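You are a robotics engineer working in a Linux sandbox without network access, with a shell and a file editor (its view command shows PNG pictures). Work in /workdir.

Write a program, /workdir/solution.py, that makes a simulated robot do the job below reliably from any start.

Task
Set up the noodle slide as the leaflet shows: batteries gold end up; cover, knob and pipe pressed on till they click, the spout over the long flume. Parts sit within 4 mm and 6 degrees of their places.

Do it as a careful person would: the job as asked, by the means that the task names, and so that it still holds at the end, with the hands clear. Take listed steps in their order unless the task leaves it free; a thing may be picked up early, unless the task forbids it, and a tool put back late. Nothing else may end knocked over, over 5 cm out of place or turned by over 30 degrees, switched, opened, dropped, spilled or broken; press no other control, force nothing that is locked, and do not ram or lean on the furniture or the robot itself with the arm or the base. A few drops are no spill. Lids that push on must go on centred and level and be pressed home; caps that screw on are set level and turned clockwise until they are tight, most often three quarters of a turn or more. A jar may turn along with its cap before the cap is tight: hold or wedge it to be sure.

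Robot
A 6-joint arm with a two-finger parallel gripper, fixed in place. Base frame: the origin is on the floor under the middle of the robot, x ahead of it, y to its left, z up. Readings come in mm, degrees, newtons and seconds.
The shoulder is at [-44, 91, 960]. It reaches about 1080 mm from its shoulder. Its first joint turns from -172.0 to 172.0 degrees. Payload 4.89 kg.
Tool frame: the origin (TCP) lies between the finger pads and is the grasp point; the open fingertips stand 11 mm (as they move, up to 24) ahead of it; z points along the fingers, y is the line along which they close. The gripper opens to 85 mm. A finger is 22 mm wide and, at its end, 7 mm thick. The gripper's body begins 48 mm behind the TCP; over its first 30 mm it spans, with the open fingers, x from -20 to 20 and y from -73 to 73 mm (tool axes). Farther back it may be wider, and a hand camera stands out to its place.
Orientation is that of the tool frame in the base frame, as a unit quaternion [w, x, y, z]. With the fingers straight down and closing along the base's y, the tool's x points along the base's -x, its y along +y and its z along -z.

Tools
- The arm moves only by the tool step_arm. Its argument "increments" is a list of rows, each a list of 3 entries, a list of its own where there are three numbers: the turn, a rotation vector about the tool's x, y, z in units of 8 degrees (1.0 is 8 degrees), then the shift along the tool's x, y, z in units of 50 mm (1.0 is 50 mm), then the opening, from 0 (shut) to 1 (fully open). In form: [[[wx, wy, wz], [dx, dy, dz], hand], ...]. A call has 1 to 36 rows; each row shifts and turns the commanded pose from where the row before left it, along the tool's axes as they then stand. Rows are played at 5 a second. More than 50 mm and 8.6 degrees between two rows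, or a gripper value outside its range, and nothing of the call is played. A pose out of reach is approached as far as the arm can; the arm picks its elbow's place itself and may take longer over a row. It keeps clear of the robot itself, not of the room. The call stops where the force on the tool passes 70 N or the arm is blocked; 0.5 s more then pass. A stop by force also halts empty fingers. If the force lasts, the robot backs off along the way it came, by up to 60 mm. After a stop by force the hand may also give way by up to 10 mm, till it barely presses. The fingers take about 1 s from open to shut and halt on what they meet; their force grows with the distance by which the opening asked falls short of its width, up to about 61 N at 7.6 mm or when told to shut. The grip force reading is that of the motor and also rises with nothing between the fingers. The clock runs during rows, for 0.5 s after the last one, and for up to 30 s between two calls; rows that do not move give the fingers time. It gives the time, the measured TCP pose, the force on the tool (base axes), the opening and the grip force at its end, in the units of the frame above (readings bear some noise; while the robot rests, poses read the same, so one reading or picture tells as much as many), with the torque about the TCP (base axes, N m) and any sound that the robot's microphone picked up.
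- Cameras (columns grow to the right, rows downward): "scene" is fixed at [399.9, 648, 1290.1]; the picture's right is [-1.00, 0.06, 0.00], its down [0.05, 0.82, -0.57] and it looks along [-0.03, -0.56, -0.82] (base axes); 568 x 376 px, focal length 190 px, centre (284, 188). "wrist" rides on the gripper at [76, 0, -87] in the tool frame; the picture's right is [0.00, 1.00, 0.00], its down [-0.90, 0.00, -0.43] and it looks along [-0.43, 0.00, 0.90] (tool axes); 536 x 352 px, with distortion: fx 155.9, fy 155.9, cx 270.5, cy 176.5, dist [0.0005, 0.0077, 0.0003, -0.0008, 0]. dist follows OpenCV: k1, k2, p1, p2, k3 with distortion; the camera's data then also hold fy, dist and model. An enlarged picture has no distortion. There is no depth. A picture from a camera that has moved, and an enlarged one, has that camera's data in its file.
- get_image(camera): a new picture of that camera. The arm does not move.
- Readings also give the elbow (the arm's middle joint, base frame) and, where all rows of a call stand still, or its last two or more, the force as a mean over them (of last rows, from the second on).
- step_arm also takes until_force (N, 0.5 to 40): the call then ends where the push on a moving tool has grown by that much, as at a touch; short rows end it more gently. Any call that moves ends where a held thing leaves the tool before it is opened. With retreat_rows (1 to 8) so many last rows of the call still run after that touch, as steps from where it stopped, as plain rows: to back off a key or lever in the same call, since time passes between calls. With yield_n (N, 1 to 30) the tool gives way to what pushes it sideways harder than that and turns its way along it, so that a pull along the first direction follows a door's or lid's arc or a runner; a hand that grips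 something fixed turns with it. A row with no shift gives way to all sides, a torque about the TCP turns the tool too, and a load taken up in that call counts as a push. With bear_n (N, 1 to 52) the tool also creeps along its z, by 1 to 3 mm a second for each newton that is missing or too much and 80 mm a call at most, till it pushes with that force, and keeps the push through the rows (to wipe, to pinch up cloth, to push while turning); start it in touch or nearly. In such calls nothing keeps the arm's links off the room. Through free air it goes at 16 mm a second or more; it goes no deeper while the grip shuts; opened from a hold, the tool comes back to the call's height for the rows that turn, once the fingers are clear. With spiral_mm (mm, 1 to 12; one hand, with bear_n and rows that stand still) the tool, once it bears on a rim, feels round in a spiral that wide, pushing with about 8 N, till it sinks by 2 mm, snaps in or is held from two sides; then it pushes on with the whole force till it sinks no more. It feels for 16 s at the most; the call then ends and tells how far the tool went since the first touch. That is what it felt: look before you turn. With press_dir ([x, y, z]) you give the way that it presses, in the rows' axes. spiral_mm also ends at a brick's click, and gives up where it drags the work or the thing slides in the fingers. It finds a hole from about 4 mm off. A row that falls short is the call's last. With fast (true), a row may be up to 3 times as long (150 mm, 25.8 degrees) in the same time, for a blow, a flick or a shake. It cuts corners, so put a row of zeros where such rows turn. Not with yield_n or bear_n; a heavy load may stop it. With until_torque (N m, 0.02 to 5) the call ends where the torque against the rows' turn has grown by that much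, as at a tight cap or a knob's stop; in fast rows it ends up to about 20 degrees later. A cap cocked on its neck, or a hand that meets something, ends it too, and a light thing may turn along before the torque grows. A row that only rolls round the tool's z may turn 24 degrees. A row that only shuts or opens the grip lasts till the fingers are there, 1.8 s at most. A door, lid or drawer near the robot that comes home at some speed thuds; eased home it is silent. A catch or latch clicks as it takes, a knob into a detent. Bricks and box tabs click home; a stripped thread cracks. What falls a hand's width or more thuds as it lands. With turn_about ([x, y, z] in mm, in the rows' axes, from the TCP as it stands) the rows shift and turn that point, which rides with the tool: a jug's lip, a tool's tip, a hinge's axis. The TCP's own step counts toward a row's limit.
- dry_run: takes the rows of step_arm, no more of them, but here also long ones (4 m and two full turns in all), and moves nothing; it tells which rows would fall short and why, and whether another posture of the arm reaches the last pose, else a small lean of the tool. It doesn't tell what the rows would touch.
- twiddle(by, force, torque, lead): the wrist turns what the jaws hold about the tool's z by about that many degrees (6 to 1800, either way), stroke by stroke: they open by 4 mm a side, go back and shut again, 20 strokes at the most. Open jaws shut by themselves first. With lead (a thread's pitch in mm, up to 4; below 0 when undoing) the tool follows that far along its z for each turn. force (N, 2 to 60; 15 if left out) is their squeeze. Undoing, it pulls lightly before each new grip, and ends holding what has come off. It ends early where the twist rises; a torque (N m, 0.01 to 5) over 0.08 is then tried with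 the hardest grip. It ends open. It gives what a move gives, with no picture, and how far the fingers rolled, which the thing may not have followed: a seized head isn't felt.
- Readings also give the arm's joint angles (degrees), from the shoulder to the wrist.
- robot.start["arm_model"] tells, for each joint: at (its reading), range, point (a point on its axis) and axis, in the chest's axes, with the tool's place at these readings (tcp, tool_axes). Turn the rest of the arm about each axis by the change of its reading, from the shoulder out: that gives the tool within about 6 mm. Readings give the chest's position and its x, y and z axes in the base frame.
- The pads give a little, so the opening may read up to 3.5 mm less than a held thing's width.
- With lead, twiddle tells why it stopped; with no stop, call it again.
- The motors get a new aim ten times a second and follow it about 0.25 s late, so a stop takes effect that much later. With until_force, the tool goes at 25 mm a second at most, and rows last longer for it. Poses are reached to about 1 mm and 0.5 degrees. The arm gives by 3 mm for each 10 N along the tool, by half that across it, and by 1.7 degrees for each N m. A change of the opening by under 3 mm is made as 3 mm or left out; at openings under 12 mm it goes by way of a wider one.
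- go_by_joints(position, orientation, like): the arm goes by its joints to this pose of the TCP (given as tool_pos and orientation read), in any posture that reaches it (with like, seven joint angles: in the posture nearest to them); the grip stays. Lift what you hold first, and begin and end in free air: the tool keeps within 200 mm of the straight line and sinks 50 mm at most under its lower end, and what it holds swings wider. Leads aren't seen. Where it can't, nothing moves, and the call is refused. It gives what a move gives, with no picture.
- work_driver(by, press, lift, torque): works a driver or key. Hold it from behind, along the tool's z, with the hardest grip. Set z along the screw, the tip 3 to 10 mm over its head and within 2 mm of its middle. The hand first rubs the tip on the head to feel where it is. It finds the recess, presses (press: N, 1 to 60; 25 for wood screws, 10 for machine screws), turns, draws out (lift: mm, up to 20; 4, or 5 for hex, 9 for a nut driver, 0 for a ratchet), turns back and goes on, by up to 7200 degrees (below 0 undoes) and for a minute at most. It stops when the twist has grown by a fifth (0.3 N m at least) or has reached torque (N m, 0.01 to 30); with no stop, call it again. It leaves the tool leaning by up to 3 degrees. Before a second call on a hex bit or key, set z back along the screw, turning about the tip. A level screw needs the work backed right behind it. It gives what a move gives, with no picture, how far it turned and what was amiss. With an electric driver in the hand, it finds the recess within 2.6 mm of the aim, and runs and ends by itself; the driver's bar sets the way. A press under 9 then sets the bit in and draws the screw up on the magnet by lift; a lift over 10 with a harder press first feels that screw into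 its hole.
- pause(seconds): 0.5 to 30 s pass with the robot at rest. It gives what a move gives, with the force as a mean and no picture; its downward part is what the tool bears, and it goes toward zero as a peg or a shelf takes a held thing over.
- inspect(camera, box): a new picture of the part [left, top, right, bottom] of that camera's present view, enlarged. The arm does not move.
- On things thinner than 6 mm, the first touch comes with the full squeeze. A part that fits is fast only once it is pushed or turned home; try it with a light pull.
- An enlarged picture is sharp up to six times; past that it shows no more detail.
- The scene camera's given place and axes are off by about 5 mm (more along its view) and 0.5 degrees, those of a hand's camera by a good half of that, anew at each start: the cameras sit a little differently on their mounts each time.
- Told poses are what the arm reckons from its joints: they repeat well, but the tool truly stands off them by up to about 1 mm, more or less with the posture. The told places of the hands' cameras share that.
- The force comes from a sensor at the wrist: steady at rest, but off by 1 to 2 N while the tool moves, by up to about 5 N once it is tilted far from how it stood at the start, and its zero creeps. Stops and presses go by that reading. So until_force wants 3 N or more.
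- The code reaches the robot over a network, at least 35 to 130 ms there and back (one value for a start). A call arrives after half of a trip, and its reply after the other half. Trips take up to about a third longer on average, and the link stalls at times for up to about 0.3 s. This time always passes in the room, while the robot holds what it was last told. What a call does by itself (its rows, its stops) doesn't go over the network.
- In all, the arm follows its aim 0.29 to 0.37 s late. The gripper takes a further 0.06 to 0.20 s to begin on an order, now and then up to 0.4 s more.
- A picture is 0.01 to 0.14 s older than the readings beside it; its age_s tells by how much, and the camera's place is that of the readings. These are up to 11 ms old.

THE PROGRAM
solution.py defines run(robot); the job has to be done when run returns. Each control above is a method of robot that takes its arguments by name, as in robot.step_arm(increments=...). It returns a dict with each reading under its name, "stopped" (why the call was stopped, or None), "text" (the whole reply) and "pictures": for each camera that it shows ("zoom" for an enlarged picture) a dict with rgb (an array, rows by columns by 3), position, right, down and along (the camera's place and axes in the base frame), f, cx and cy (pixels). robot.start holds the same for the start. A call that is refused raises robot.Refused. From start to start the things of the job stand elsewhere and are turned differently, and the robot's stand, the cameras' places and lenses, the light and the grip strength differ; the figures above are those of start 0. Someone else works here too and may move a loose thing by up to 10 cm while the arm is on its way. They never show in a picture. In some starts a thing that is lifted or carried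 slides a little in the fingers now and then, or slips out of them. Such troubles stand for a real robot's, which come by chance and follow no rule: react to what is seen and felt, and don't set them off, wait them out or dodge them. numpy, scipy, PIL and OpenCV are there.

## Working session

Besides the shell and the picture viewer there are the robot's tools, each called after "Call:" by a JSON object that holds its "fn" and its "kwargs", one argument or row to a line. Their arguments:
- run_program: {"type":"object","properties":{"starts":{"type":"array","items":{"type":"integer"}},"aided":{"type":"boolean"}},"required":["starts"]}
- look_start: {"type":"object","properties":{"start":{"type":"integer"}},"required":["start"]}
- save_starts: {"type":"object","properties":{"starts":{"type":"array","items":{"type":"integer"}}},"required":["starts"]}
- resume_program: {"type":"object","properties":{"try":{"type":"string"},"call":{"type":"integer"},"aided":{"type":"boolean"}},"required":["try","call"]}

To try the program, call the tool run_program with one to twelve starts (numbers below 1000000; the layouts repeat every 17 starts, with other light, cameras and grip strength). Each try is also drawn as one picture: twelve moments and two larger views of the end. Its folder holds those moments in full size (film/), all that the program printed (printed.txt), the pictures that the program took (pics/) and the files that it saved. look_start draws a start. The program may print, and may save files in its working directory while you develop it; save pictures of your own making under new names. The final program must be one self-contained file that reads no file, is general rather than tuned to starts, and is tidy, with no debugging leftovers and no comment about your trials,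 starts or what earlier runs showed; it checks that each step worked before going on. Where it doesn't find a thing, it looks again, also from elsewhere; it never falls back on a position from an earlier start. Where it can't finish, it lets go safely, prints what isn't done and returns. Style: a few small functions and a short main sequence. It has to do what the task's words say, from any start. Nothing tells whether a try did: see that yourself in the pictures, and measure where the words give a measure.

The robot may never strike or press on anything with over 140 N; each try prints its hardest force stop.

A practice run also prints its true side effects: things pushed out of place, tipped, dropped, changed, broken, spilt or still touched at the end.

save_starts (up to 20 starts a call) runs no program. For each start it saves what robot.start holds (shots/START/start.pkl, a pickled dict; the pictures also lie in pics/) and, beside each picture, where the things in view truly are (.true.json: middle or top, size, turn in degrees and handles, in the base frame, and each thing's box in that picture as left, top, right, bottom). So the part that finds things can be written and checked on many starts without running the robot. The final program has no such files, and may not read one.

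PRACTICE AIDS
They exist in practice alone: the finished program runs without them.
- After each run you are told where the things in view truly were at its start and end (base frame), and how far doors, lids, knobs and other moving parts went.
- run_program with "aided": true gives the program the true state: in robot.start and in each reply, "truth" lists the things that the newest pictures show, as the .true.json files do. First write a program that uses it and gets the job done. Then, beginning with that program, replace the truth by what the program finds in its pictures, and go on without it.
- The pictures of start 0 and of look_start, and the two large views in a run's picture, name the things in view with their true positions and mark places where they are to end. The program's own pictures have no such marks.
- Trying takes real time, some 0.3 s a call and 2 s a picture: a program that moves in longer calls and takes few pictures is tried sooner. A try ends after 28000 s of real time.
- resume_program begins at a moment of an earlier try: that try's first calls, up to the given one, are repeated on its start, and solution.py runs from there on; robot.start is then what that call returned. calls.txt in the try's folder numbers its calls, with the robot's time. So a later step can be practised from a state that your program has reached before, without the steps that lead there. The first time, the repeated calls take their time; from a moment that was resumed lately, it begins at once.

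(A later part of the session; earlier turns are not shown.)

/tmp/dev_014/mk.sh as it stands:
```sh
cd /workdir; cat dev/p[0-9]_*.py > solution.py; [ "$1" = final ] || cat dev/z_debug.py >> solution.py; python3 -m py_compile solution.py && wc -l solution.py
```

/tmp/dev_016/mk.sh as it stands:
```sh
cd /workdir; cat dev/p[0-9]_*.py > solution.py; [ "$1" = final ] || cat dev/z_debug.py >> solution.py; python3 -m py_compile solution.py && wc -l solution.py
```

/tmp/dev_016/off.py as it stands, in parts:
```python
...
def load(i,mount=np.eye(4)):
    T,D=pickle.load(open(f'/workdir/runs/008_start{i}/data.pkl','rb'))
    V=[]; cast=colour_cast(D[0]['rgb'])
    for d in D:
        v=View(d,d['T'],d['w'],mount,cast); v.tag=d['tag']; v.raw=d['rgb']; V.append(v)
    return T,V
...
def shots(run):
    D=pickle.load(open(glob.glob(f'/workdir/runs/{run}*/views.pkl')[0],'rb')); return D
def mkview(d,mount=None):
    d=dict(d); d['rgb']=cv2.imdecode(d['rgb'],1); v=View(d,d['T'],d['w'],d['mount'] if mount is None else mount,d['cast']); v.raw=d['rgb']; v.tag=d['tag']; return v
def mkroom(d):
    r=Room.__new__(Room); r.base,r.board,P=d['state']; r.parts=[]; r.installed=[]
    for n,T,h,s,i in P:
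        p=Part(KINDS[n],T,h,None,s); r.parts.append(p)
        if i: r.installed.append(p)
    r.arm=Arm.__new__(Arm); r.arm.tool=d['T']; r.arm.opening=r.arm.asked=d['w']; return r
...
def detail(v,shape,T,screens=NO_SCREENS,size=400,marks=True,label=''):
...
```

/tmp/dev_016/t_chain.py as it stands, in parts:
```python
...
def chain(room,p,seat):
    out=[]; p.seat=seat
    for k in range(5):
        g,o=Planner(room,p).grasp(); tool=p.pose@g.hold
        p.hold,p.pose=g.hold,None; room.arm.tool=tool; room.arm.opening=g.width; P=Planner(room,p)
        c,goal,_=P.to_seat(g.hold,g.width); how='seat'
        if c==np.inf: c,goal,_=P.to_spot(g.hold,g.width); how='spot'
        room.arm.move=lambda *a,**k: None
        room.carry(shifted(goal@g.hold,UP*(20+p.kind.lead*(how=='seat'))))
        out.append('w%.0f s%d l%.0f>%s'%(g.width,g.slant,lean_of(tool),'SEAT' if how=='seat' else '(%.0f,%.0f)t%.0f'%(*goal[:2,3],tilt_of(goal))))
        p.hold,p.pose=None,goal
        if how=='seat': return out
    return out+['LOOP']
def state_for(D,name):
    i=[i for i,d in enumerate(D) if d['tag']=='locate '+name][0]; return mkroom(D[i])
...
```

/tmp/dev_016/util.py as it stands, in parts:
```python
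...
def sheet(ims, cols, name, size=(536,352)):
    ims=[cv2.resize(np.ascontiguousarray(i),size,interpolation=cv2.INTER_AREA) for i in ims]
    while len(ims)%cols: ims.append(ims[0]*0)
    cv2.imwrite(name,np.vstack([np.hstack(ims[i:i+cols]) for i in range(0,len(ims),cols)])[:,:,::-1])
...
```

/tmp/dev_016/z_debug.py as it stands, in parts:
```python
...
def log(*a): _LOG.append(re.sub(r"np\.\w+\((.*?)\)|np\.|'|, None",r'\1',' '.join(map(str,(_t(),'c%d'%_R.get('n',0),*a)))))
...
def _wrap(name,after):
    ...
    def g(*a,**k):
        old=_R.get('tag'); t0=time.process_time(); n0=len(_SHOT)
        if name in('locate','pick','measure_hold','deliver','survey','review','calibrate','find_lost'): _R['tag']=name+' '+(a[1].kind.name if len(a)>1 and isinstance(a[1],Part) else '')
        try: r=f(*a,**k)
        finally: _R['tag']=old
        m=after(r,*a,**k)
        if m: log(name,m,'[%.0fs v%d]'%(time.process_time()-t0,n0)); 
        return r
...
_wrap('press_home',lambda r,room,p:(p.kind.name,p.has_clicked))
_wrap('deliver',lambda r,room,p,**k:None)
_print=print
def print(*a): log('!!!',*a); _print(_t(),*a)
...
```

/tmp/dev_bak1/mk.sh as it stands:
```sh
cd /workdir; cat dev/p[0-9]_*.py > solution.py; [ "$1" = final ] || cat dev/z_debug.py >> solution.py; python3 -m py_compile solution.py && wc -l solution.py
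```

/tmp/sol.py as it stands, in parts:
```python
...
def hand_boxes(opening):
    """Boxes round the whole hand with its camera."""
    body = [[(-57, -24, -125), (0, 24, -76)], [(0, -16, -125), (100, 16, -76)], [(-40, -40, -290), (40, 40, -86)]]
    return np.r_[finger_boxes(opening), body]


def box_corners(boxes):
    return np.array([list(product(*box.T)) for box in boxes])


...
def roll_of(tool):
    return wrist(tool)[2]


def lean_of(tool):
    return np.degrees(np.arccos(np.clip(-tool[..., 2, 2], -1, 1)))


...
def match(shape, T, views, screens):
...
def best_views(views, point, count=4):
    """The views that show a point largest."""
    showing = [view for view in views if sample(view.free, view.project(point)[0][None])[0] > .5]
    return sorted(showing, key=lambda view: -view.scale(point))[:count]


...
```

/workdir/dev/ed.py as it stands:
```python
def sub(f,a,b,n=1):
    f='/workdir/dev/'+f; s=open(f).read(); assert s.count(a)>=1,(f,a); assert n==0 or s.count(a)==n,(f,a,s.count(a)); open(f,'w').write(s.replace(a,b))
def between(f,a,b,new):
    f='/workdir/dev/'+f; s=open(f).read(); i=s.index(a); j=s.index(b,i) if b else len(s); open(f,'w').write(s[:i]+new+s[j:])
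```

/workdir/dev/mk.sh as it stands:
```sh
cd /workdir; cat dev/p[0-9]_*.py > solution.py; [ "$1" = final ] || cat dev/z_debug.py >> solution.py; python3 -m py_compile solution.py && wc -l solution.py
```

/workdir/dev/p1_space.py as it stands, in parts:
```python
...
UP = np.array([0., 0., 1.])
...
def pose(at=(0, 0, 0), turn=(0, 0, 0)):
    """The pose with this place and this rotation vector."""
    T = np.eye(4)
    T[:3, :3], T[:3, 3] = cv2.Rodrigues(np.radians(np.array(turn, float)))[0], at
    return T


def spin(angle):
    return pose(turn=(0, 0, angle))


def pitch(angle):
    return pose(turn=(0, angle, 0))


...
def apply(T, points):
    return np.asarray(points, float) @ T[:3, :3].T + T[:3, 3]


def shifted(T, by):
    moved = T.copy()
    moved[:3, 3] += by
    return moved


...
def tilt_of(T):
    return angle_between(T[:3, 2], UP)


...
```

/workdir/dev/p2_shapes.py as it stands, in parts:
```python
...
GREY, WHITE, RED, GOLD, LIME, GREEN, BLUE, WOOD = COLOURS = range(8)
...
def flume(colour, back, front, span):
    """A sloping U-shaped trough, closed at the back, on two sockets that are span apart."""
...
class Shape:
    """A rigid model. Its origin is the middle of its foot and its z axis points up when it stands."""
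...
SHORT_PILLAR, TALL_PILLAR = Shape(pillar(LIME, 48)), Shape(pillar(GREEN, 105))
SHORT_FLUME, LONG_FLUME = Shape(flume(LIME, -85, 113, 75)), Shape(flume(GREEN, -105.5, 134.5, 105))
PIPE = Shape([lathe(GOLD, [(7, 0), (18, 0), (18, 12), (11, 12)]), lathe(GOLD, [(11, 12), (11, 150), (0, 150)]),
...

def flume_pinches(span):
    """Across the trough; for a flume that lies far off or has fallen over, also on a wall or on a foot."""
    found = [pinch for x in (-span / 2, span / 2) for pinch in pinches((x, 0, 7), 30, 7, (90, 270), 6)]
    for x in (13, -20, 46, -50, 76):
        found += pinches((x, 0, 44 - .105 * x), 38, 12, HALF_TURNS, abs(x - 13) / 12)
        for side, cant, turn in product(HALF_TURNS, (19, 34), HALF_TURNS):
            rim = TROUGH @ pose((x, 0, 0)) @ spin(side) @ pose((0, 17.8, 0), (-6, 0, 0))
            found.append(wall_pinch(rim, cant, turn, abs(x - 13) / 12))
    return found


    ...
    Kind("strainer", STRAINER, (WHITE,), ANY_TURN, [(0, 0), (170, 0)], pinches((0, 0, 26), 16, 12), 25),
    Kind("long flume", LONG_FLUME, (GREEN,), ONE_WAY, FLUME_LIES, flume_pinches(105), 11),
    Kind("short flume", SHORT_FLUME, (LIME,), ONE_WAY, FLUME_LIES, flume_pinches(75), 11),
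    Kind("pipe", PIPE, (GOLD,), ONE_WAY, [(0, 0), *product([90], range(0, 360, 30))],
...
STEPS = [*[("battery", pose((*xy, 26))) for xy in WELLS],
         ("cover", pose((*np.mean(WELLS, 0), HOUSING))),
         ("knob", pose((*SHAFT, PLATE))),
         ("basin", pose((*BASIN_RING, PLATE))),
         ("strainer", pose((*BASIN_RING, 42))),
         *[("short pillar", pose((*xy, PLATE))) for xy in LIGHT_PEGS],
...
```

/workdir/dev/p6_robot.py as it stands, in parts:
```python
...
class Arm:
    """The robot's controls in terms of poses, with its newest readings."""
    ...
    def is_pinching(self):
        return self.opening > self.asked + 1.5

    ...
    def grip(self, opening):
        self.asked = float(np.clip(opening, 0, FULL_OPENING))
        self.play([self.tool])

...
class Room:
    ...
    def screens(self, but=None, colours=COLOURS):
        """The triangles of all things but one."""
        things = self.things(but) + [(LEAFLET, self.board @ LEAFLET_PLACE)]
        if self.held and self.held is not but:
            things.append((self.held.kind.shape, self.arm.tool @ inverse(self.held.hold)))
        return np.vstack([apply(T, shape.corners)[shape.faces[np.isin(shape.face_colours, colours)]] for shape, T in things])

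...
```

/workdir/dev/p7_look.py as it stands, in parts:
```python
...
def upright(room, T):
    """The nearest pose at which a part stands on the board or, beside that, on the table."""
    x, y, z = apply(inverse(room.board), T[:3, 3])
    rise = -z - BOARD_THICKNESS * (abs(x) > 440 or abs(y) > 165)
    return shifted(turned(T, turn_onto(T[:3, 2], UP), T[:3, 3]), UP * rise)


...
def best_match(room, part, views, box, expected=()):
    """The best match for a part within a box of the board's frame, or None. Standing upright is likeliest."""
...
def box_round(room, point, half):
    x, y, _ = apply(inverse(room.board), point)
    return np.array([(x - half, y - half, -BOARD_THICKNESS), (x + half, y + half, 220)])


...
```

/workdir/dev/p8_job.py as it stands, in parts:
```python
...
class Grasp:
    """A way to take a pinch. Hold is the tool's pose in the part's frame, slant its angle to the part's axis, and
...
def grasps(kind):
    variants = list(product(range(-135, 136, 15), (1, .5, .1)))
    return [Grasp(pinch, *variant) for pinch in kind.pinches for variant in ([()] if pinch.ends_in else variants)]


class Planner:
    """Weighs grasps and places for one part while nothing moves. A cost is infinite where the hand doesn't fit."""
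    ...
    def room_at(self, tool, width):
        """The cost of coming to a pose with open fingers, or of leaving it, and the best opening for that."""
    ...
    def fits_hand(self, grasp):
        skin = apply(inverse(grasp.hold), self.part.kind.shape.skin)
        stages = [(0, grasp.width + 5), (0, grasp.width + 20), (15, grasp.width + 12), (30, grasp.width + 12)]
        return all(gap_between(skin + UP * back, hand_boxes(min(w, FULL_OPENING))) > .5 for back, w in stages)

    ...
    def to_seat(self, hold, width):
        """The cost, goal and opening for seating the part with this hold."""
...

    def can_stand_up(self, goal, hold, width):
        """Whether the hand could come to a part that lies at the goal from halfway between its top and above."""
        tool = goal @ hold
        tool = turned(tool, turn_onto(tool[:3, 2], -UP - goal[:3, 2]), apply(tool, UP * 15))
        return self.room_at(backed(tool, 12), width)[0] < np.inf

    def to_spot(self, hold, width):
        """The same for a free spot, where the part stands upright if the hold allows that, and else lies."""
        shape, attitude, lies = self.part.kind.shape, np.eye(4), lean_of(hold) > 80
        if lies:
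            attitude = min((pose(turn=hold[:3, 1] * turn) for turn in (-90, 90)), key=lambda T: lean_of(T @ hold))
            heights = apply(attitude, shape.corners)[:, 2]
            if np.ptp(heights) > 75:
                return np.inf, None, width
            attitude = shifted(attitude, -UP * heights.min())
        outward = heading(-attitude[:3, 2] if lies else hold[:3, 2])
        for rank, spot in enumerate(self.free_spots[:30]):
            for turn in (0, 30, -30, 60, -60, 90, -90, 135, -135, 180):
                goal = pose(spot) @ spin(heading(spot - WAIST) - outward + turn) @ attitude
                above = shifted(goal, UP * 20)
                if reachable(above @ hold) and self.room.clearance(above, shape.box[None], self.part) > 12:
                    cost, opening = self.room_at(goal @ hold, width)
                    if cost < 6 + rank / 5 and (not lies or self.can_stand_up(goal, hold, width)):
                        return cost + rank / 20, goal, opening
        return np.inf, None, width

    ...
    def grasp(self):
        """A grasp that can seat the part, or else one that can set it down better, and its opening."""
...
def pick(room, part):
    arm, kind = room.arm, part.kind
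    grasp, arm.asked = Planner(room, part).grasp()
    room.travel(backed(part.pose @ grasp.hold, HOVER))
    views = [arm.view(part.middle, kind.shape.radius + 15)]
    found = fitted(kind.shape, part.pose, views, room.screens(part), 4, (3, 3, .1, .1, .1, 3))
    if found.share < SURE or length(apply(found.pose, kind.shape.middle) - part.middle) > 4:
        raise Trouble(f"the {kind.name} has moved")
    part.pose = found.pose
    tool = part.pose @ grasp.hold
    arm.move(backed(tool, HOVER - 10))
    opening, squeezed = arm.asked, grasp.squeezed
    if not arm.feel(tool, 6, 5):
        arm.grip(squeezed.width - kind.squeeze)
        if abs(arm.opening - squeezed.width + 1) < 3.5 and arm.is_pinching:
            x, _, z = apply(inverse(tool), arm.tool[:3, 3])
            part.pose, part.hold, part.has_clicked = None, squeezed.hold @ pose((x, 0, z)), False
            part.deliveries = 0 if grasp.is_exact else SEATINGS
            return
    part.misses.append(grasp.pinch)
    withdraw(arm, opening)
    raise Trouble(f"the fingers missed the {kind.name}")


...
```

```bash
cd /workdir && ls runs/016_start43*/; head -c 600 runs/016_start43*/calls.txt; grep -h "gripper_width" runs/009*/printed.txt runs/007*/printed.txt runs/00[1-6]*/printed.txt 2>/dev/null | grep -o "gripper_width[^,]*" | sort | uniq -c | sort -k3 -n | head -8; grep -h "pick (basin" runs/01*/log.txt | grep -o " w [0-9.]*" | sort | uniq -c | tr '\n' ' '; grep -h "pick (" runs/01[56]*/log.txt | sed 's/.*pick (\([a-z ]*\),.* w \([0-9.]*\).*/\1 \2/' | python3 -c "
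import sys,collections
S=collections.defaultdict(list)
for l in sys.stdin:
    *n,w=l.split(); S[' '.join(n)].append(float(w))
for k,v in S.items(): print(k,min(v),max(v))"
```

```text
calls.txt
film
film.png
log.txt
pics
printed.txt
solution.py
views.pkl
1 3.1 s step_arm
2 3.2 s inspect
3 7.7 s step_arm
4 7.8 s inspect
5 13.0 s step_arm
6 13.1 s inspect
7 18.3 s step_arm
8 18.4 s inspect
9 24.7 s step_arm
10 24.8 s inspect
11 30.8 s step_arm
12 30.9 s inspect
13 35.7 s step_arm
14 35.8 s inspect
15 40.2 s step_arm
16 40.3 s inspect
17 46.7 s step_arm
18 46.8 s inspect
19 50.0 s step_arm
20 50.1 s inspect
21 53.7 s step_arm
22 53.8 s inspect
23 57.0 s step_arm
24 57.1 s inspect
25 60.7 s step_arm
26 60.8 s inspect
27 64.0 s step_arm
28 64.0 s inspect
29 67.6 s step_arm
30 67.8 s inspect
31 70.9 s step_arm
32 71.0 s inspect
33 75.0 s step_arm
34      1 gripper_width'
      1 gripper_width': 25.8
      1 gripper_width: 85.2
      4  w 1.6       1  w 1.9       2  w 2.0       2  w 2.2       1  w 2.9       1  w 3.0       1  w 3.1       2  w 3.5       1  w 3.6       1  w 3.7       2  w 3.9       4  w 4.0       1  w 4.1       1  w 4.2 battery 25.5 26.1
cover 35.9 66.1
knob 24.8 26.1
basin 1.6 4.0
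strainer 15.6 16.1
short pillar 23.5 24.1
tall pillar 23.5 24.1
short flume 37.5 38.4
long flume 3.1 38.1
pipe 21.4 22.1
cup 53.6 55.7
```

```bash
cd /workdir/dev && export OMP_NUM_THREADS=1 && python3 - <<'E'
from ed import *
sub('p6_robot.py','self.asked + 1.5','self.asked + .9')
sub('z_debug.py',"_wrap('deliver',lambda r,room,p,**k:None)","_wrap('deliver',lambda r,room,p:None)\n_grip=Arm.grip\ndef grip(s,o):\n    _grip(s,o)\n    if o<=0 or abs(s.opening-s.asked)>.6 and o>s.opening: log('   grip asked %.1f reads %.1f'%(s.asked,s.opening))\nArm.grip=grip")
sub('t_chain.py',"p.hold,p.pose=g.hold,None; room.arm.tool=tool; room.arm.opening=g.width; P=Planner(room,p)\n        c,goal,_=P.to_seat(g.hold,g.width); how='seat'","ex=g.is_exact; g=g.squeezed; p.hold,p.pose=g.hold,None; room.arm.tool=tool; room.arm.opening=g.width; P=Planner(room,p)\n        c,goal,_=P.to_seat(g.hold,g.width) if ex else (np.inf,0,0); how='seat'")
E
cat > t_x.py <<'E'
from t_chain import *
D=shots('016_start40'); print([round(d['w'],1) for d in D[164:170]])
seat=[s for k,s in STEPS if k=='long flume'][0]
D=shots('016_start69')
for i,dx in ((136,(0,0)),(136,(40,40)),(136,(70,70)),(136,(0,100)),(136,(-50,50))):
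    r=mkroom(D[i]); p=[q for q in r.parts if q.kind.name=='long flume'][0]; p.pose=shifted(p.pose,(*dx,0))
    try: print(dx,chain(r,p,seat))
    except Trouble as e: print(dx,e)
V=[mkview(D[j]) for j in range(143,146)]; r=mkroom(D[143]); p=[q for q in r.parts if q.kind.name=='long flume'][0]
p.pose=best_match(r,p,V,box_round(r,p.middle,p.kind.shape.radius+110),[p.pose]).pose
print(chain(r,p,seat))
E
(python3 t_x.py; timeout 400 python3 t_chain.py 5 6 short_flume) > /tmp/a.txt 2>&1 & timeout 500 python3 t_chain.py 3 10 long_flume; wait; cat /tmp/a.txt
```

```text
long flume 50 (85, 90) [575.0, 615.0, 762.0] r802 w30 s90 l5>(600,615)t90 w3 s8 l50>(630,535)t0 w38 s0 l0>SEAT 4s
long flume 38 (85, 90) [696.0, 672.0, 762.0] r925 w30 s90 l5>(525,579)t90 w3 s8 l50>(525,579)t0 w38 s0 l0>SEAT 7s
long flume 50 (85, 90) [739.0, 552.0, 762.0] r875 w3 s8 l45>(630,535)t0 w38 s0 l0>SEAT 1s
long flume 50 (85, -90) [545.0, -58.0, 762.0] r489 w3 s8 l45>(574,-106)t0 w38 s0 l0>SEAT 4s
long flume 47 (180, 0) [803.0, -237.0, 773.0] r780 w30 s135 l45>(628,-214)t90 w3 s8 l50>(628,-214)t0 w38 s0 l0>SEAT 2s
long flume 44 (180, 0) [515.0, 403.0, 773.0] r607 w30 s135 l45>(566,518)t90 w3 s8 l50>(506,518)t0 w38 s0 l0>SEAT 2s
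long flume 38 (85, 90) [532.0, -80.0, 762.0] r478 w3 s8 l45>(525,-61)t0 w38 s0 l0>SEAT 4s
long flume 44 (85, -90) [486.0, 546.0, 762.0] r692 w3 s8 l45>(476,558)t0 w38 s0 l0>SEAT 2s
long flume 50 (0, 0) [628.0, 552.0, 773.0] r792 w38 s0 l0>SEAT 1s
long flume 50 (0, 0) [771.0, 187.0, 773.0] r736 w38 s0 l0>SEAT 1s
[75.8, 50.3, 50.3, 50.3, 50.3, 50.3]
(0, 0) ['w3 s8 l26>(695,620)t0', 'w38 s0 l0>SEAT']
(40, 40) ['w3 s8 l40>(695,620)t0', 'w38 s0 l0>SEAT']
(70, 70) no room to grip the long flume
(0, 100) ['w3 s8 l40>(575,660)t0', 'w38 s0 l0>SEAT']
(-50, 50) ['w3 s8 l26>(575,660)t0', 'w38 s0 l0>SEAT']
['w3 s8 l47>(575,-60)t0', 'w38 s0 l0>SEAT']
short flume 49 (85, 90) [656.0, -269.0, 762.0] r654 w30 s90 l5>(645,-210)t90 w3 s8 l50>(645,-210)t0 w38 s0 l0>SEAT 2s
short flume 47 (85, 90) [791.0, -286.0, 762.0] r785 w3 s8 l45>(628,-214)t0 w38 s0 l0>SEAT 1s
short flume 44 (85, -90) [376.0, -104.0, 762.0] r332 w30 s90 l5>(506,-162)t90 w30 s90 l0>(506,-162)t90 w30 s90 l0>(506,-162)t90 w30 s90 l0>(506,-162)t90 w30 s90 l0>(506,-162)t90 LOOP 4s
short flume 44 (85, -90) [357.0, -102.0, 762.0] r314 w30 s90 l5>(506,-162)t90 w30 s90 l0>(506,-162)t90 w30 s90 l0>(506,-162)t90 w30 s90 l0>(506,-162)t90 w30 s90 l0>(506,-162)t90 LOOP 4s
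short flume 50 (85, -90) [800.0, 274.0, 762.0] r789 FAIL no room to grip the short flume 1s
short flume 38 (85, -90) [512.0, -93.0, 762.0] r461 w30 s90 l5>(525,-61)t90 w30 s90 l0>(525,-61)t90 w30 s90 l0>(525,-61)t90 w30 s90 l0>(525,-61)t90 w30 s90 l0>(525,-61)t90 LOOP 5s
```

```bash
cd /workdir/dev && export OMP_NUM_THREADS=1 && python3 - <<'E'
from ed import *
between('p8_job.py','    def can_stand_up','    def to_spot','''    def can_stand_up(self, goal):
        """Whether a part that lies at the goal could be taken so that it can then be set upright."""
        options = [grasp for grasp in grasps(self.part.kind) if grasp.squeezed.slant <= 60]
        leans = lean_of(goal @ np.array([grasp.hold for grasp in options]))
        order = np.argsort(abs(leans - 40) / 3 + [grasp.cost + grasp.slant / 10 for grasp in options] + 100 * (leans > 55))
        return any(self.room_at(goal @ options[i].hold, options[i].width)[0] < 8 and self.fits_hand(options[i])
                   for i in order[:25] if leans[i] <= 55)

''')
sub('p8_job.py','self.can_stand_up(goal, hold, width)','self.can_stand_up(goal)')
sub('p8_job.py','if abs(arm.opening - squeezed.width + 1) < 3.5 and arm.is_pinching:','if arm.is_pinching and squeezed.width - 4.5 < arm.opening < grasp.width + 2.5:')
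sub('p2_shapes.py','def flume_pinches(span):','def flume_pinches(back, front, span):')
sub('p2_shapes.py','for x in (13, -20, 46, -50, 76):','for x in (13, -20, 46, -50, 76, back + 18, front - 14):')
sub('p2_shapes.py','flume_pinches(105)','flume_pinches(*LONG_SIZE)')
sub('p2_shapes.py','flume_pinches(75)','flume_pinches(*SHORT_SIZE)')
sub('p2_shapes.py','SHORT_FLUME, LONG_FLUME = Shape(flume(LIME, -85, 113, 75)), Shape(flume(GREEN, -105.5, 134.5, 105))','SHORT_SIZE, LONG_SIZE = (-85, 113, 75), (-105.5, 134.5, 105)\nSHORT_FLUME, LONG_FLUME = Shape(flume(LIME, *SHORT_SIZE)), Shape(flume(GREEN, *LONG_SIZE))')
E
(python3 t_x.py; timeout 400 python3 t_chain.py 5 8 short_flume) > /tmp/a.txt 2>&1 & timeout 500 python3 t_chain.py 3 7 battery knob cup cover pipe tall_pillar| grep -v "(0, 0).*SEAT" | cut -c1-150; wait; cat /tmp/a.txt
```

```text
battery 50 (90, 0) [793.0, 56.0, 756.0] r735 w26 s90 l20>(513,14)t90 w26 s60 l30>(514,-26)t0 w26 s0 l0>SEAT 7s
battery 47 (180, 0) [553.0, 254.0, 767.0] r554 w26 s135 l45>(566,26)t90 w26 s60 l30>(567,-54)t0 w26 s0 l0>SEAT 12s
battery 38 (90, 0) [662.0, 554.0, 756.0] r818 FAIL no room to grip the battery 7s
battery 44 (180, 0) [550.0, 392.0, 767.0] r627 w26 s135 l45>(446,559)t90 w26 s45 l45>(416,559)t0 w26 s0 l0>SEAT 20s
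battery 44 (90, 0) [408.0, 460.0, 756.0] r577 w26 s90 l20>(416,519)t90 w26 s75 l15>(416,-41)t0 w26 s0 l0>SEAT 14s
battery 44 (180, 0) [468.0, 519.0, 767.0] r661 w26 s135 l45>(416,559)t90 w26 s45 l45>(416,559)t0 w26 s0 l0>SEAT 23s
knob 50 (90, 0) [672.0, 182.0, 772.0] r639 w26 s45 l45>(543,14)t0 w26 s0 l0>SEAT 28s
knob 47 (90, 0) [651.0, -98.0, 756.0] r599 w26 s60 l31>(567,-94)t0 w26 s0 l0>SEAT 14s
knob 49 (90, 0) [660.0, 411.0, 756.0] r727 FAIL no room to grip the knob 13s
knob 50 (90, 0) [548.0, 398.0, 772.0] r630 w26 s90 l0>(543,14)t90 w26 s60 l30>(510,574)t0 w26 s15 l15>SEAT 39s
knob 38 (90, 0) [611.0, 190.0, 772.0] r583 w26 s90 l0>(525,59)t90 w26 s60 l30>(465,59)t0 w26 s0 l0>SEAT 47s
knob 44 (180, 0) [379.0, 166.0, 752.0] r359 w26 s135 l45>(416,559)t90 w26 s45 l45>(416,519)t0 w26 s0 l0>SEAT 54s
cup 38 (180, 0) [668.0, 303.0, 782.0] r679 FAIL no room to grip the cup 5s
cup 50 (90, 0) [679.0, -47.0, 771.0] r621 w56 s60 l31>(634,-65)t0 w56 s0 l0>SEAT 3s
cup 49 (90, 0) [428.0, 190.0, 771.0] r414 w56 s45 l46>(495,430)t0 w56 s0 l0>SEAT 3s
cup 49 (180, 0) [723.0, -173.0, 766.0] r685 w49 s135 l45>(645,-210)t90 w56 s60 l30>(615,-210)t0 w56 s0 l0>SEAT 5s
cup 49 (90, 0) [568.0, -96.0, 771.0] r517 w56 s60 l36>(525,430)t0 w56 s0 l0>SEAT 9s
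cover 44 (90, 90) [643.0, 208.0, 777.0] r619 w66 s90 l0>(446,519)t90 w66 s45 l45>(446,519)t0 w66 s0 l0>SEAT 6s
cover 49 (90, 0) [609.0, -87.0, 776.0] r556 w36 s90 l0>(585,390)t90 w36 s90 l0>(585,390)t90 w36 s90 l0>(585,390)t90 w36 s90 l0>(585,390)t90 w36 s90 l0
cover 47 (90, 0) [561.0, -246.0, 776.0] r559 w36 s90 l0>(597,-94)t90 w36 s45 l45>(597,-94)t0 w36 s0 l0>SEAT 3s
cover 38 (90, 0) [685.0, 181.0, 792.0] r651 w36 s90 l0>(495,579)t90 w36 s45 l45>(495,579)t0 w36 s0 l0>SEAT 3s
cover 38 (90, 0) [423.0, 195.0, 776.0] r412 w36 s90 l0>(495,579)t90 w36 s45 l45>(495,579)t0 w36 s0 l0>SEAT 2s
cover 49 (90, 0) [483.0, 376.0, 776.0] r566 w36 s90 l0>(585,390)t90 w36 s90 l0>(585,390)t90 w36 s90 l0>(585,390)t90 w36 s90 l0>(585,390)t90 w36 s90 l0
cover 44 (90, 0) [443.0, 533.0, 776.0] r656 w36 s45 l45>(446,519)t0 w66 s0 l0>SEAT 3s
pipe 47 (90, 150) [563.0, 288.0, 793.0] r580 w22 s45 l52>(593,466)t0 w22 s0 l0>SEAT 2s
pipe 49 (90, 30) [372.0, 494.0, 777.0] r585 w22 s45 l45>(495,510)t0 w22 s0 l0>SEAT 1s
pipe 50 (90, 150) [757.0, 551.0, 777.0] r889 w22 s75 l15>(544,-66)t0 w22 s0 l0>SEAT 9s
pipe 49 (90, 30) [437.0, -193.0, 777.0] r423 w22 s45 l45>(495,-210)t0 w22 s0 l0>SEAT 1s
pipe 49 (90, 0) [719.0, 421.0, 779.0] r782 w22 s75 l15>(525,470)t0 w22 s0 l0>SEAT 2s
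pipe 47 (90, 0) [778.0, 429.0, 779.0] r836 w22 s60 l36>(623,466)t0 w22 s0 l0>SEAT 3s
tall pillar 38 (90, 0) [562.0, 102.0, 755.0] r512 w24 s75 l18>(555,-61)t0 w24 s0 l0>SEAT 3s
tall pillar 38 (90, 0) [730.0, 465.0, 755.0] r815 w24 s75 l15>(465,499)t0 w24 s0 l0>SEAT 4s
tall pillar 47 (90, 0) [568.0, -32.0, 755.0] r509 w24 s60 l30>(597,-94)t0 w24 s0 l0>SEAT 3s
tall pillar 38 (90, 0) [738.0, -101.0, 755.0] r685 w24 s75 l25>(585,-101)t0 w24 s0 l0>SEAT 5s
tall pillar 38 (90, 0) [486.0, 675.0, 755.0] r798 w24 s60 l30>(465,619)t0 w24 s0 l0>SEAT 4s
[75.8, 50.3, 50.3, 50.3, 50.3, 50.3]
(0, 0) ['w3 s8 l26>(695,620)t0', 'w38 s0 l0>SEAT']
(40, 40) ['w3 s8 l40>(695,620)t0', 'w38 s0 l0>SEAT']
(70, 70) ['w3 s8 l40>(575,660)t0', 'w38 s0 l0>SEAT']
(0, 100) ['w3 s8 l40>(575,660)t0', 'w38 s0 l0>SEAT']
(-50, 50) ['w3 s8 l26>(575,660)t0', 'w38 s0 l0>SEAT']
['w3 s8 l47>(575,-60)t0', 'w38 s0 l0>SEAT']
short flume 49 (85, 90) [656.0, -269.0, 762.0] r654 w30 s90 l5>(645,-210)t90 w3 s8 l50>(645,-210)t0 w38 s0 l0>SEAT 2s
short flume 47 (85, 90) [791.0, -286.0, 762.0] r785 w3 s8 l45>(628,-214)t0 w38 s0 l0>SEAT 1s
short flume 44 (85, -90) [376.0, -104.0, 762.0] r332 w30 s90 l5>(506,-162)t90 w3 s8 l50>(506,-162)t0 w38 s0 l0>SEAT 1s
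short flume 44 (85, -90) [357.0, -102.0, 762.0] r314 w30 s90 l5>(506,-162)t90 w3 s8 l50>(506,-162)t0 w38 s0 l0>SEAT 1s
short flume 50 (85, -90) [800.0, 274.0, 762.0] r789 FAIL no room to grip the short flume 1s
short flume 38 (85, -90) [512.0, -93.0, 762.0] r461 w30 s90 l5>(525,-61)t90 w3 s8 l50>(525,-61)t0 w38 s0 l0>SEAT 3s
short flume 50 (85, -90) [549.0, -7.0, 762.0] r489 w3 s8 l45>(574,-106)t0 w38 s0 l0>SEAT 1s
short flume 44 (85, 90) [663.0, -118.0, 762.0] r614 w3 s8 l45>(596,-162)t0 w38 s0 l0>SEAT 1s
```

```bash
cd /workdir/dev && export OMP_NUM_THREADS=1 && cat > t_x.py <<'E'
from t_chain import *
D=shots('015_start49'); room=state_for(D,'cover'); p=[q for q in room.parts if q.kind.name=='cover'][0]; p.seat=[s for k,s in STEPS if k=='cover'][0]
T=pose((609,-87,0))@spin(20)@pitch(90); p.pose=shifted(T,UP*(room.board[2,3]-apply(T,p.kind.shape.corners)[:,2].min()))
print(chain(room,p,p.seat))
P=Planner(room,p)
for g in grasps(p.kind):
    l=lean_of(p.pose@g.hold)
    if g.slant<=60 and l<58:
        c=P.room_at(p.pose@g.hold,g.width)[0]
        if c<np.inf: print(g.width,g.slant,round(l),g.cost,round(c,1),P.fits_hand(g),P.to_spot(g.hold,g.width)[0],round(roll_of(p.pose@g.hold)),g.hold[:3,0].round(1))
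E
python3 t_x.py
```

```text
['w36 s90 l0>(675,430)t90', 'w36 s90 l0>(675,430)t90', 'w36 s90 l0>(675,430)t90', 'w36 s90 l0>(675,430)t90', 'w36 s90 l0>(675,430)t90', 'LOOP']
36 60 30 3 2.5 False inf -90 [-0.5  0.  -0.9]
36 60 30 5.0 2.5 False inf -90 [-0.5  0.  -0.9]
36 60 30 6.6 2.4 True inf -89 [-0.5  0.  -0.9]
36 60 30 3 2.5 False inf 90 [ 0.5 -0.   0.9]
36 60 30 5.0 2.5 False inf 90 [ 0.5 -0.   0.9]
36 60 30 6.6 2.5 True inf 91 [ 0.5 -0.   0.9]
```

```bash
cd /workdir/dev && export OMP_NUM_THREADS=1 && python3 - <<'E'
from ed import *
between('p8_job.py','@cache\ndef grasps','class Planner','''@cache
def grasps(kind):
    """All grasps of a kind but those with which the hand would reach below the standing part's foot."""
    variants = list(product(range(-135, 136, 15), (1, .5, .1)))
    every = [Grasp(pinch, *variant) for pinch in kind.pinches for variant in ([()] if pinch.ends_in else variants)]
    hands = {width: box_corners(hand_boxes(width)) for width in {grasp.width for grasp in every}}
    return [grasp for grasp in every if grasp.slant > 80 or apply(grasp.hold, hands[grasp.width])[..., 2].min() > 1.2]


''')
E
python3 t_x.py;  timeout 500 python3 t_chain.py 3 7 battery knob | grep -v "(0, 0).*SEAT" | cut -c1-150 > /tmp/a.txt & cat t_close.py | head -30; cat t_survey.py | head -30; wait; cat /tmp/a.txt
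```

```text
['w36 s90 l0>(675,430)t90', 'w36 s90 l0>(675,430)t90', 'w36 s90 l0>(675,430)t90', 'w36 s90 l0>(675,430)t90', 'w36 s90 l0>(675,430)t90', 'LOOP']
36 60 30 0 1.5 False inf 137 [ 0.5 -0.   0.9]
36 60 30 2.0 1.3 True inf 137 [ 0.5 -0.   0.9]
36 60 30 3.6 1.1 True inf 137 [ 0.5 -0.   0.9]
from t_gt import *
from t_survey import perr
def one(s):
    D=shots(f'012_start{s}'); room=gtroom(s,D); out=[]; t0=time.process_time(); r=np.random.default_rng(s)
    for p in room.parts:
        C=[mkview(d) for d in D[17+3*p.gi:20+3*p.gi]]
        f=best_match(room,p,C,box_round(room,p.middle+r.normal(0,8,3),60))
        if f is None: out.append(p.kind.name+' NONE'); continue
        e,a=perr(p.kind,f.pose,s)
        if e>1 or a>1.5 or f.share<.55: out.append(f"{p.kind.name}: {f.share:.2f} ERR {e:.1f} {a:.0f}")
    return f'{s} [{time.process_time()-t0:.0f}s] '+'; '.join(out)
with Pool(2) as p: print('\n'.join(p.map(one,[int(a) for a in sys.argv[1:]] or list(G))))
from off import *
import sys
from multiprocessing import Pool
cv2.setNumThreads(1)
G=pickle.load(open('gt.pkl','rb'))
def perr(kind,T,s):
    c=apply(T,kind.shape.middle); g=min([g[1] for g in G[s] if g[0]==kind.name],key=lambda g:length(apply(g,kind.shape.middle)-c))
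    E=inverse(g)@T; tw=0 if kind.spins==ANY_TURN else min(abs(wrapped(heading(E[:3,0])-x)) for x in kind.spins)
    return length(apply(g,kind.shape.middle)-c),max(tilt_of(E),tw)
def one(s):
    D=shots(f'012_start{s}'); V=[mkview(d) for d in D[7:17]]; room=mkroom(D[20]); out=[]; t0=time.process_time(); res=[]
    for part in room.lost:
        f=best_match(room,part,V,PARTS_SPACE[0]); part.pose=f and f.pose
        if f is None: out.append(f'{part.kind.name}: NONE'); continue
        e,a=perr(part.kind,f.pose,s)
        if e>1.5 or a>2 or f.share<.52: out.append(f"{part.kind.name}: {f.share:.2f}"+(f" ERR {e:.1f} {a:.0f}" if e>1.5 or a>2 else ''))
    pickle.dump([(p.kind.name,p.pose) for p in room.parts],open(f'/tmp/sv{s}.pkl','wb'))
    return f'{s} [{time.process_time()-t0:.0f}s] '+'; '.join(out)
if __name__=='__main__':
    with Pool(2) as p:
        for r in p.imap(one,[int(a) for a in sys.argv[1:]] or list(G)): print(r,flush=True)
battery 50 (90, 0) [793.0, 56.0, 756.0] r735 w26 s90 l20>(513,14)t90 w26 s60 l30>(514,-26)t0 w26 s0 l0>SEAT 5s
battery 47 (180, 0) [553.0, 254.0, 767.0] r554 w26 s135 l45>(566,26)t90 w26 s60 l30>(567,-54)t0 w26 s0 l0>SEAT 11s
battery 38 (90, 0) [662.0, 554.0, 756.0] r818 FAIL no room to grip the battery 6s
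battery 44 (180, 0) [550.0, 392.0, 767.0] r627 w26 s135 l45>(446,559)t90 w26 s45 l45>(416,559)t0 w26 s0 l0>SEAT 18s
battery 44 (90, 0) [408.0, 460.0, 756.0] r577 w26 s90 l20>(416,519)t90 w26 s75 l15>(416,-41)t0 w26 s0 l0>SEAT 9s
battery 44 (180, 0) [468.0, 519.0, 767.0] r661 w26 s135 l45>(416,559)t90 w26 s45 l45>(416,559)t0 w26 s0 l0>SEAT 22s
knob 50 (90, 0) [672.0, 182.0, 772.0] r639 w26 s45 l45>(543,14)t0 w26 s0 l0>SEAT 7s
knob 47 (90, 0) [651.0, -98.0, 756.0] r599 w26 s45 l45>(597,-94)t0 w26 s0 l0>SEAT 4s
knob 49 (90, 0) [660.0, 411.0, 756.0] r727 FAIL no room to grip the knob 8s
knob 50 (90, 0) [548.0, 398.0, 772.0] r630 w26 s90 l0>(543,14)t90 w26 s45 l45>(543,14)t0 w26 s0 l0>SEAT 8s
knob 38 (90, 0) [611.0, 190.0, 772.0] r583 w26 s90 l0>(525,59)t90 w26 s60 l30>(465,59)t0 w26 s0 l0>SEAT 10s
knob 44 (180, 0) [379.0, 166.0, 752.0] r359 w26 s135 l45>(416,559)t90 w26 s45 l45>(416,519)t0 w26 s0 l0>SEAT 37s
```

```bash
cd /workdir/dev && export OMP_NUM_THREADS=1 && python3 - <<'E'
from ed import *
between('p8_job.py','    def can_stand_up','    def to_spot','''    def can_stand_up(self, goal):
        """Whether a part that lies at the goal could be taken so that it can then be set upright."""
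        options = [grasp for grasp in grasps(self.part.kind) if grasp.squeezed.slant <= 60]
        leans = lean_of(goal @ np.array([grasp.hold for grasp in options]))
        order = np.argsort(abs(leans - 40) / 3 + [grasp.cost + grasp.slant / 10 for grasp in options] + 100 * (leans > 55))
        return any(self.room_at(goal @ grasp.hold, grasp.width)[0] < 8 and self.fits_hand(grasp)
                   and self.to_spot(grasp.squeezed.hold, grasp.squeezed.width)[0] < np.inf
                   for grasp in (options[i] for i in order[:25] if leans[i] <= 55))

''')
E
python3 t_x.py | head -1;  (timeout 560 python3 t_chain.py 4 6 battery knob cover cup | grep -v "(0, 0).*SEAT" | cut -c1-150 > /tmp/a.txt) & sed -i 's/Pool(2)/Pool(1)/' t_survey.py; timeout 560 python3 t_survey.py 17 18 19 20 21 22; sed -i 's/Pool(1)/Pool(2)/' t_survey.py; wait; cat /tmp/a.txt
```

```text
17 [62s] long flume: 0.89 ERR 1.6 1
18 [63s] pipe: 0.90 ERR 1.5 0
19 [59s] pipe: 0.89 ERR 2.2 4; short pillar: 0.75 ERR 1.6 0; short pillar: 0.72 ERR 1.5 0
20 [63s] long flume: 0.61 ERR 1.8 3; pipe: 0.95 ERR 1.1 2
21 [57s] basin: 0.64 ERR 1.6 0; long flume: 0.50 ERR 1.6 0; short flume: 0.78 ERR 2.0 0; pipe: 0.88 ERR 1.8 4
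22 [63s] 
battery 47 (180, 0) [825.0, 260.0, 767.0] r808 w26 s135 l45>(566,26)t90 w26 s60 l30>(567,-54)t0 w26 s0 l0>SEAT 18s
battery 38 (180, 0) [494.0, 428.0, 783.0] r610 w26 s135 l45>(495,499)t90 w26 s45 l45>(465,619)t0 w26 s0 l0>SEAT 25s
battery 38 (90, 0) [703.0, 716.0, 756.0] r962 w26 s120 l30>(465,619)t90 w26 s45 l45>(465,619)t0 w26 s0 l0>SEAT 12s
battery 49 (90, 0) [625.0, 70.0, 772.0] r569 w26 s45 l45>(465,-90)t0 w26 s0 l0>SEAT 8s
battery 47 (90, 0) [539.0, 174.0, 756.0] r510 w26 s60 l31>(567,-54)t0 w26 s0 l0>SEAT 2s
knob 47 (90, 0) [593.0, -58.0, 756.0] r536 w26 s45 l45>(597,-94)t0 w26 s0 l0>SEAT 3s
knob 49 (180, 0) [587.0, 69.0, 768.0] r532 w26 s135 l45>(465,-90)t90 w26 s60 l30>(465,-90)t0 w26 s0 l0>SEAT 30s
knob 49 (90, 0) [701.0, 474.0, 756.0] r798 w26 s90 l0>(465,-90)t90 w26 s45 l45>(465,-130)t0 w26 s0 l0>SEAT 28s
knob 49 (90, 0) [674.0, 519.0, 756.0] r804 w26 s60 l30>(465,-90)t0 w26 s0 l0>SEAT 5s
knob 49 (180, 0) [713.0, 250.0, 752.0] r699 FAIL no room to grip the knob 6s
cover 47 (90, 0) [542.0, -110.0, 776.0] r495 w36 s45 l45>(597,-94)t0 w36 s0 l0>SEAT 1s
cover 44 (90, 90) [465.0, 322.0, 777.0] r517 w66 s90 l0>(446,519)t90 w66 s45 l45>(446,519)t0 w66 s0 l0>SEAT 4s
cover 44 (90, 90) [371.0, 96.0, 761.0] r325 w66 s90 l0>(476,-42)t90 w66 s45 l45>(476,-42)t0 w36 s0 l0>SEAT 2s
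cover 44 (90, 0) [596.0, 597.0, 776.0] r802 w36 s90 l0>(596,558)t90 w36 s45 l45>(446,519)t0 w66 s0 l0>SEAT 10s
cover 50 (90, 0) [591.0, 665.0, 776.0] r851 w36 s90 l0>(543,14)t90 w36 s45 l45>(543,14)t0 w36 s0 l0>SEAT 2s
cup 50 (90, 0) [488.0, 39.0, 771.0] r429 w56 s45 l45>(544,-26)t0 w56 s0 l0>SEAT 2s
cup 50 (90, 0) [552.0, -39.0, 771.0] r493 w56 s60 l30>(544,-26)t0 w56 s0 l0>SEAT 2s
cup 38 (90, 0) [700.0, 584.0, 771.0] r867 w56 s60 l36>(525,579)t0 w56 s0 l0>SEAT 3s
cup 47 (180, 0) [796.0, -102.0, 766.0] r743 w49 s135 l45>(748,-212)t90 w56 s45 l45>(718,-213)t0 w56 s0 l0>SEAT 4s
cup 49 (90, 0) [555.0, 495.0, 771.0] r700 w56 s60 l30>(525,470)t0 w56 s0 l0>SEAT 3sTraceback (most recent call last):
  File "/workdir/dev/t_x.py", line 4, in <module>
    print(chain(room,p,p.seat))
          ~~~~~^^^^^^^^^^^^^^^
  File "/workdir/dev/t_chain.py", line 7, in chain
    g,o=Planner(room,p).grasp(); tool=p.pose@g.hold
        ~~~~~~~~~~~~~~~~~~~~~^^
  File "/tmp/sol.py", line 1402, in grasp
    raise Trouble(f"no room to grip the {self.part.kind.name}")
off.Trouble: no room to grip the cover
```

```bash
cd /workdir/dev && export OMP_NUM_THREADS=1 && cat > t_x.py <<'E'
from off import *
ims=[]
for s in (21,20):
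    D=shots(f'012_start{s}'); V=[mkview(d) for d in D[7:17]]; room=mkroom(D[20])
    for p,(n,T) in zip(room.parts,pickle.load(open(f'/tmp/sv{s}.pkl','rb'))): p.pose=T
    p=[q for q in room.parts if q.kind.name=='long flume'][0]
    for v in best_views(V,p.middle):
        m=match(p.kind.shape,p.pose,[v],room.screens(p))
        ims.append(detail(v,p.kind.shape,p.pose,room.screens(p),380,label='%.2f %.2f tilt %.1f'%(m.on_edges,m.in_colour,tilt_of(p.pose))))
sheet(ims,4,'/workdir/v.png',(380,380))
E
python3 t_x.py
```

```text
(no output)
```

View /workdir/v.png

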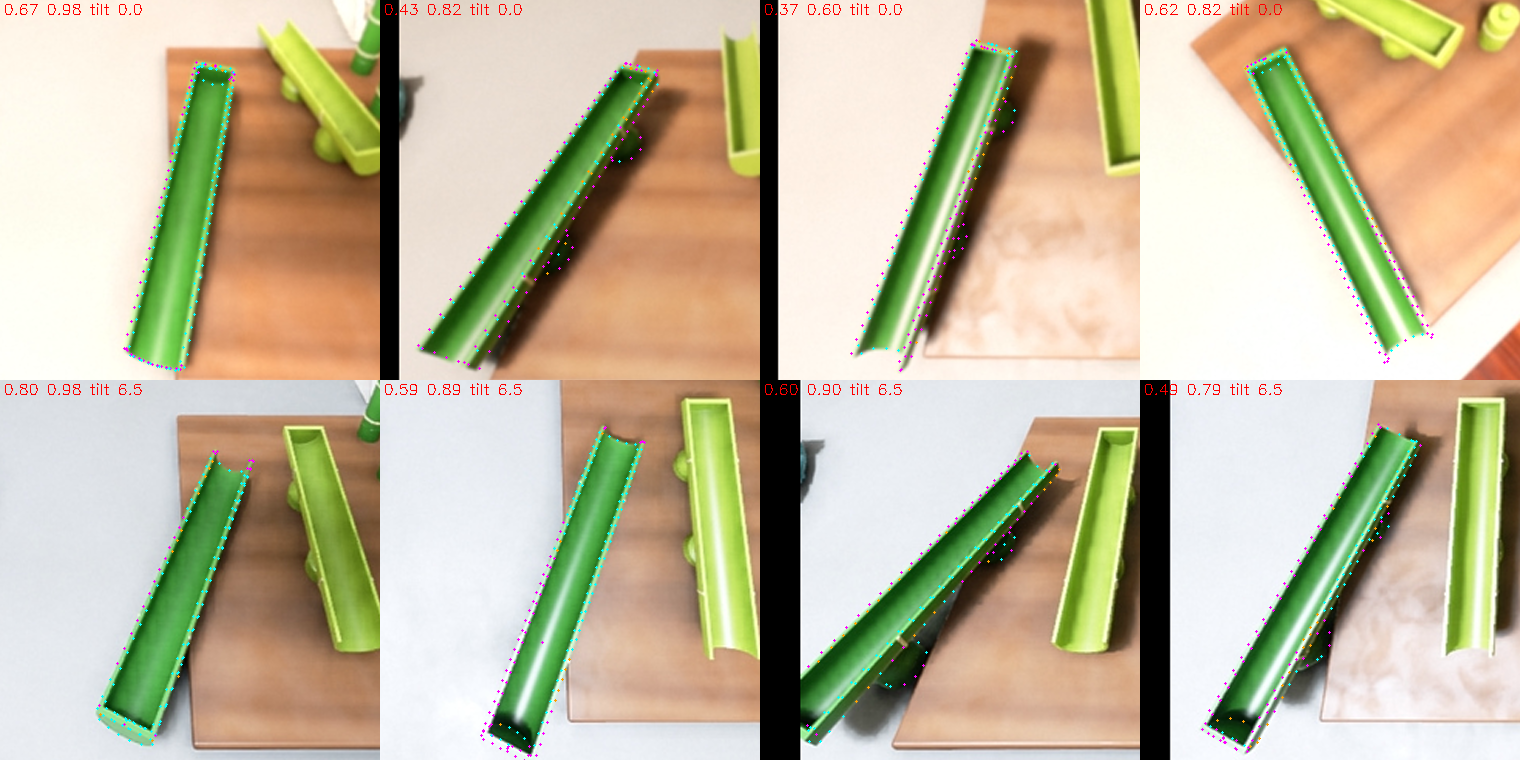

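```bash
cd /workdir && sh dev/mk.sh
```

```text
1679 solution.py
```

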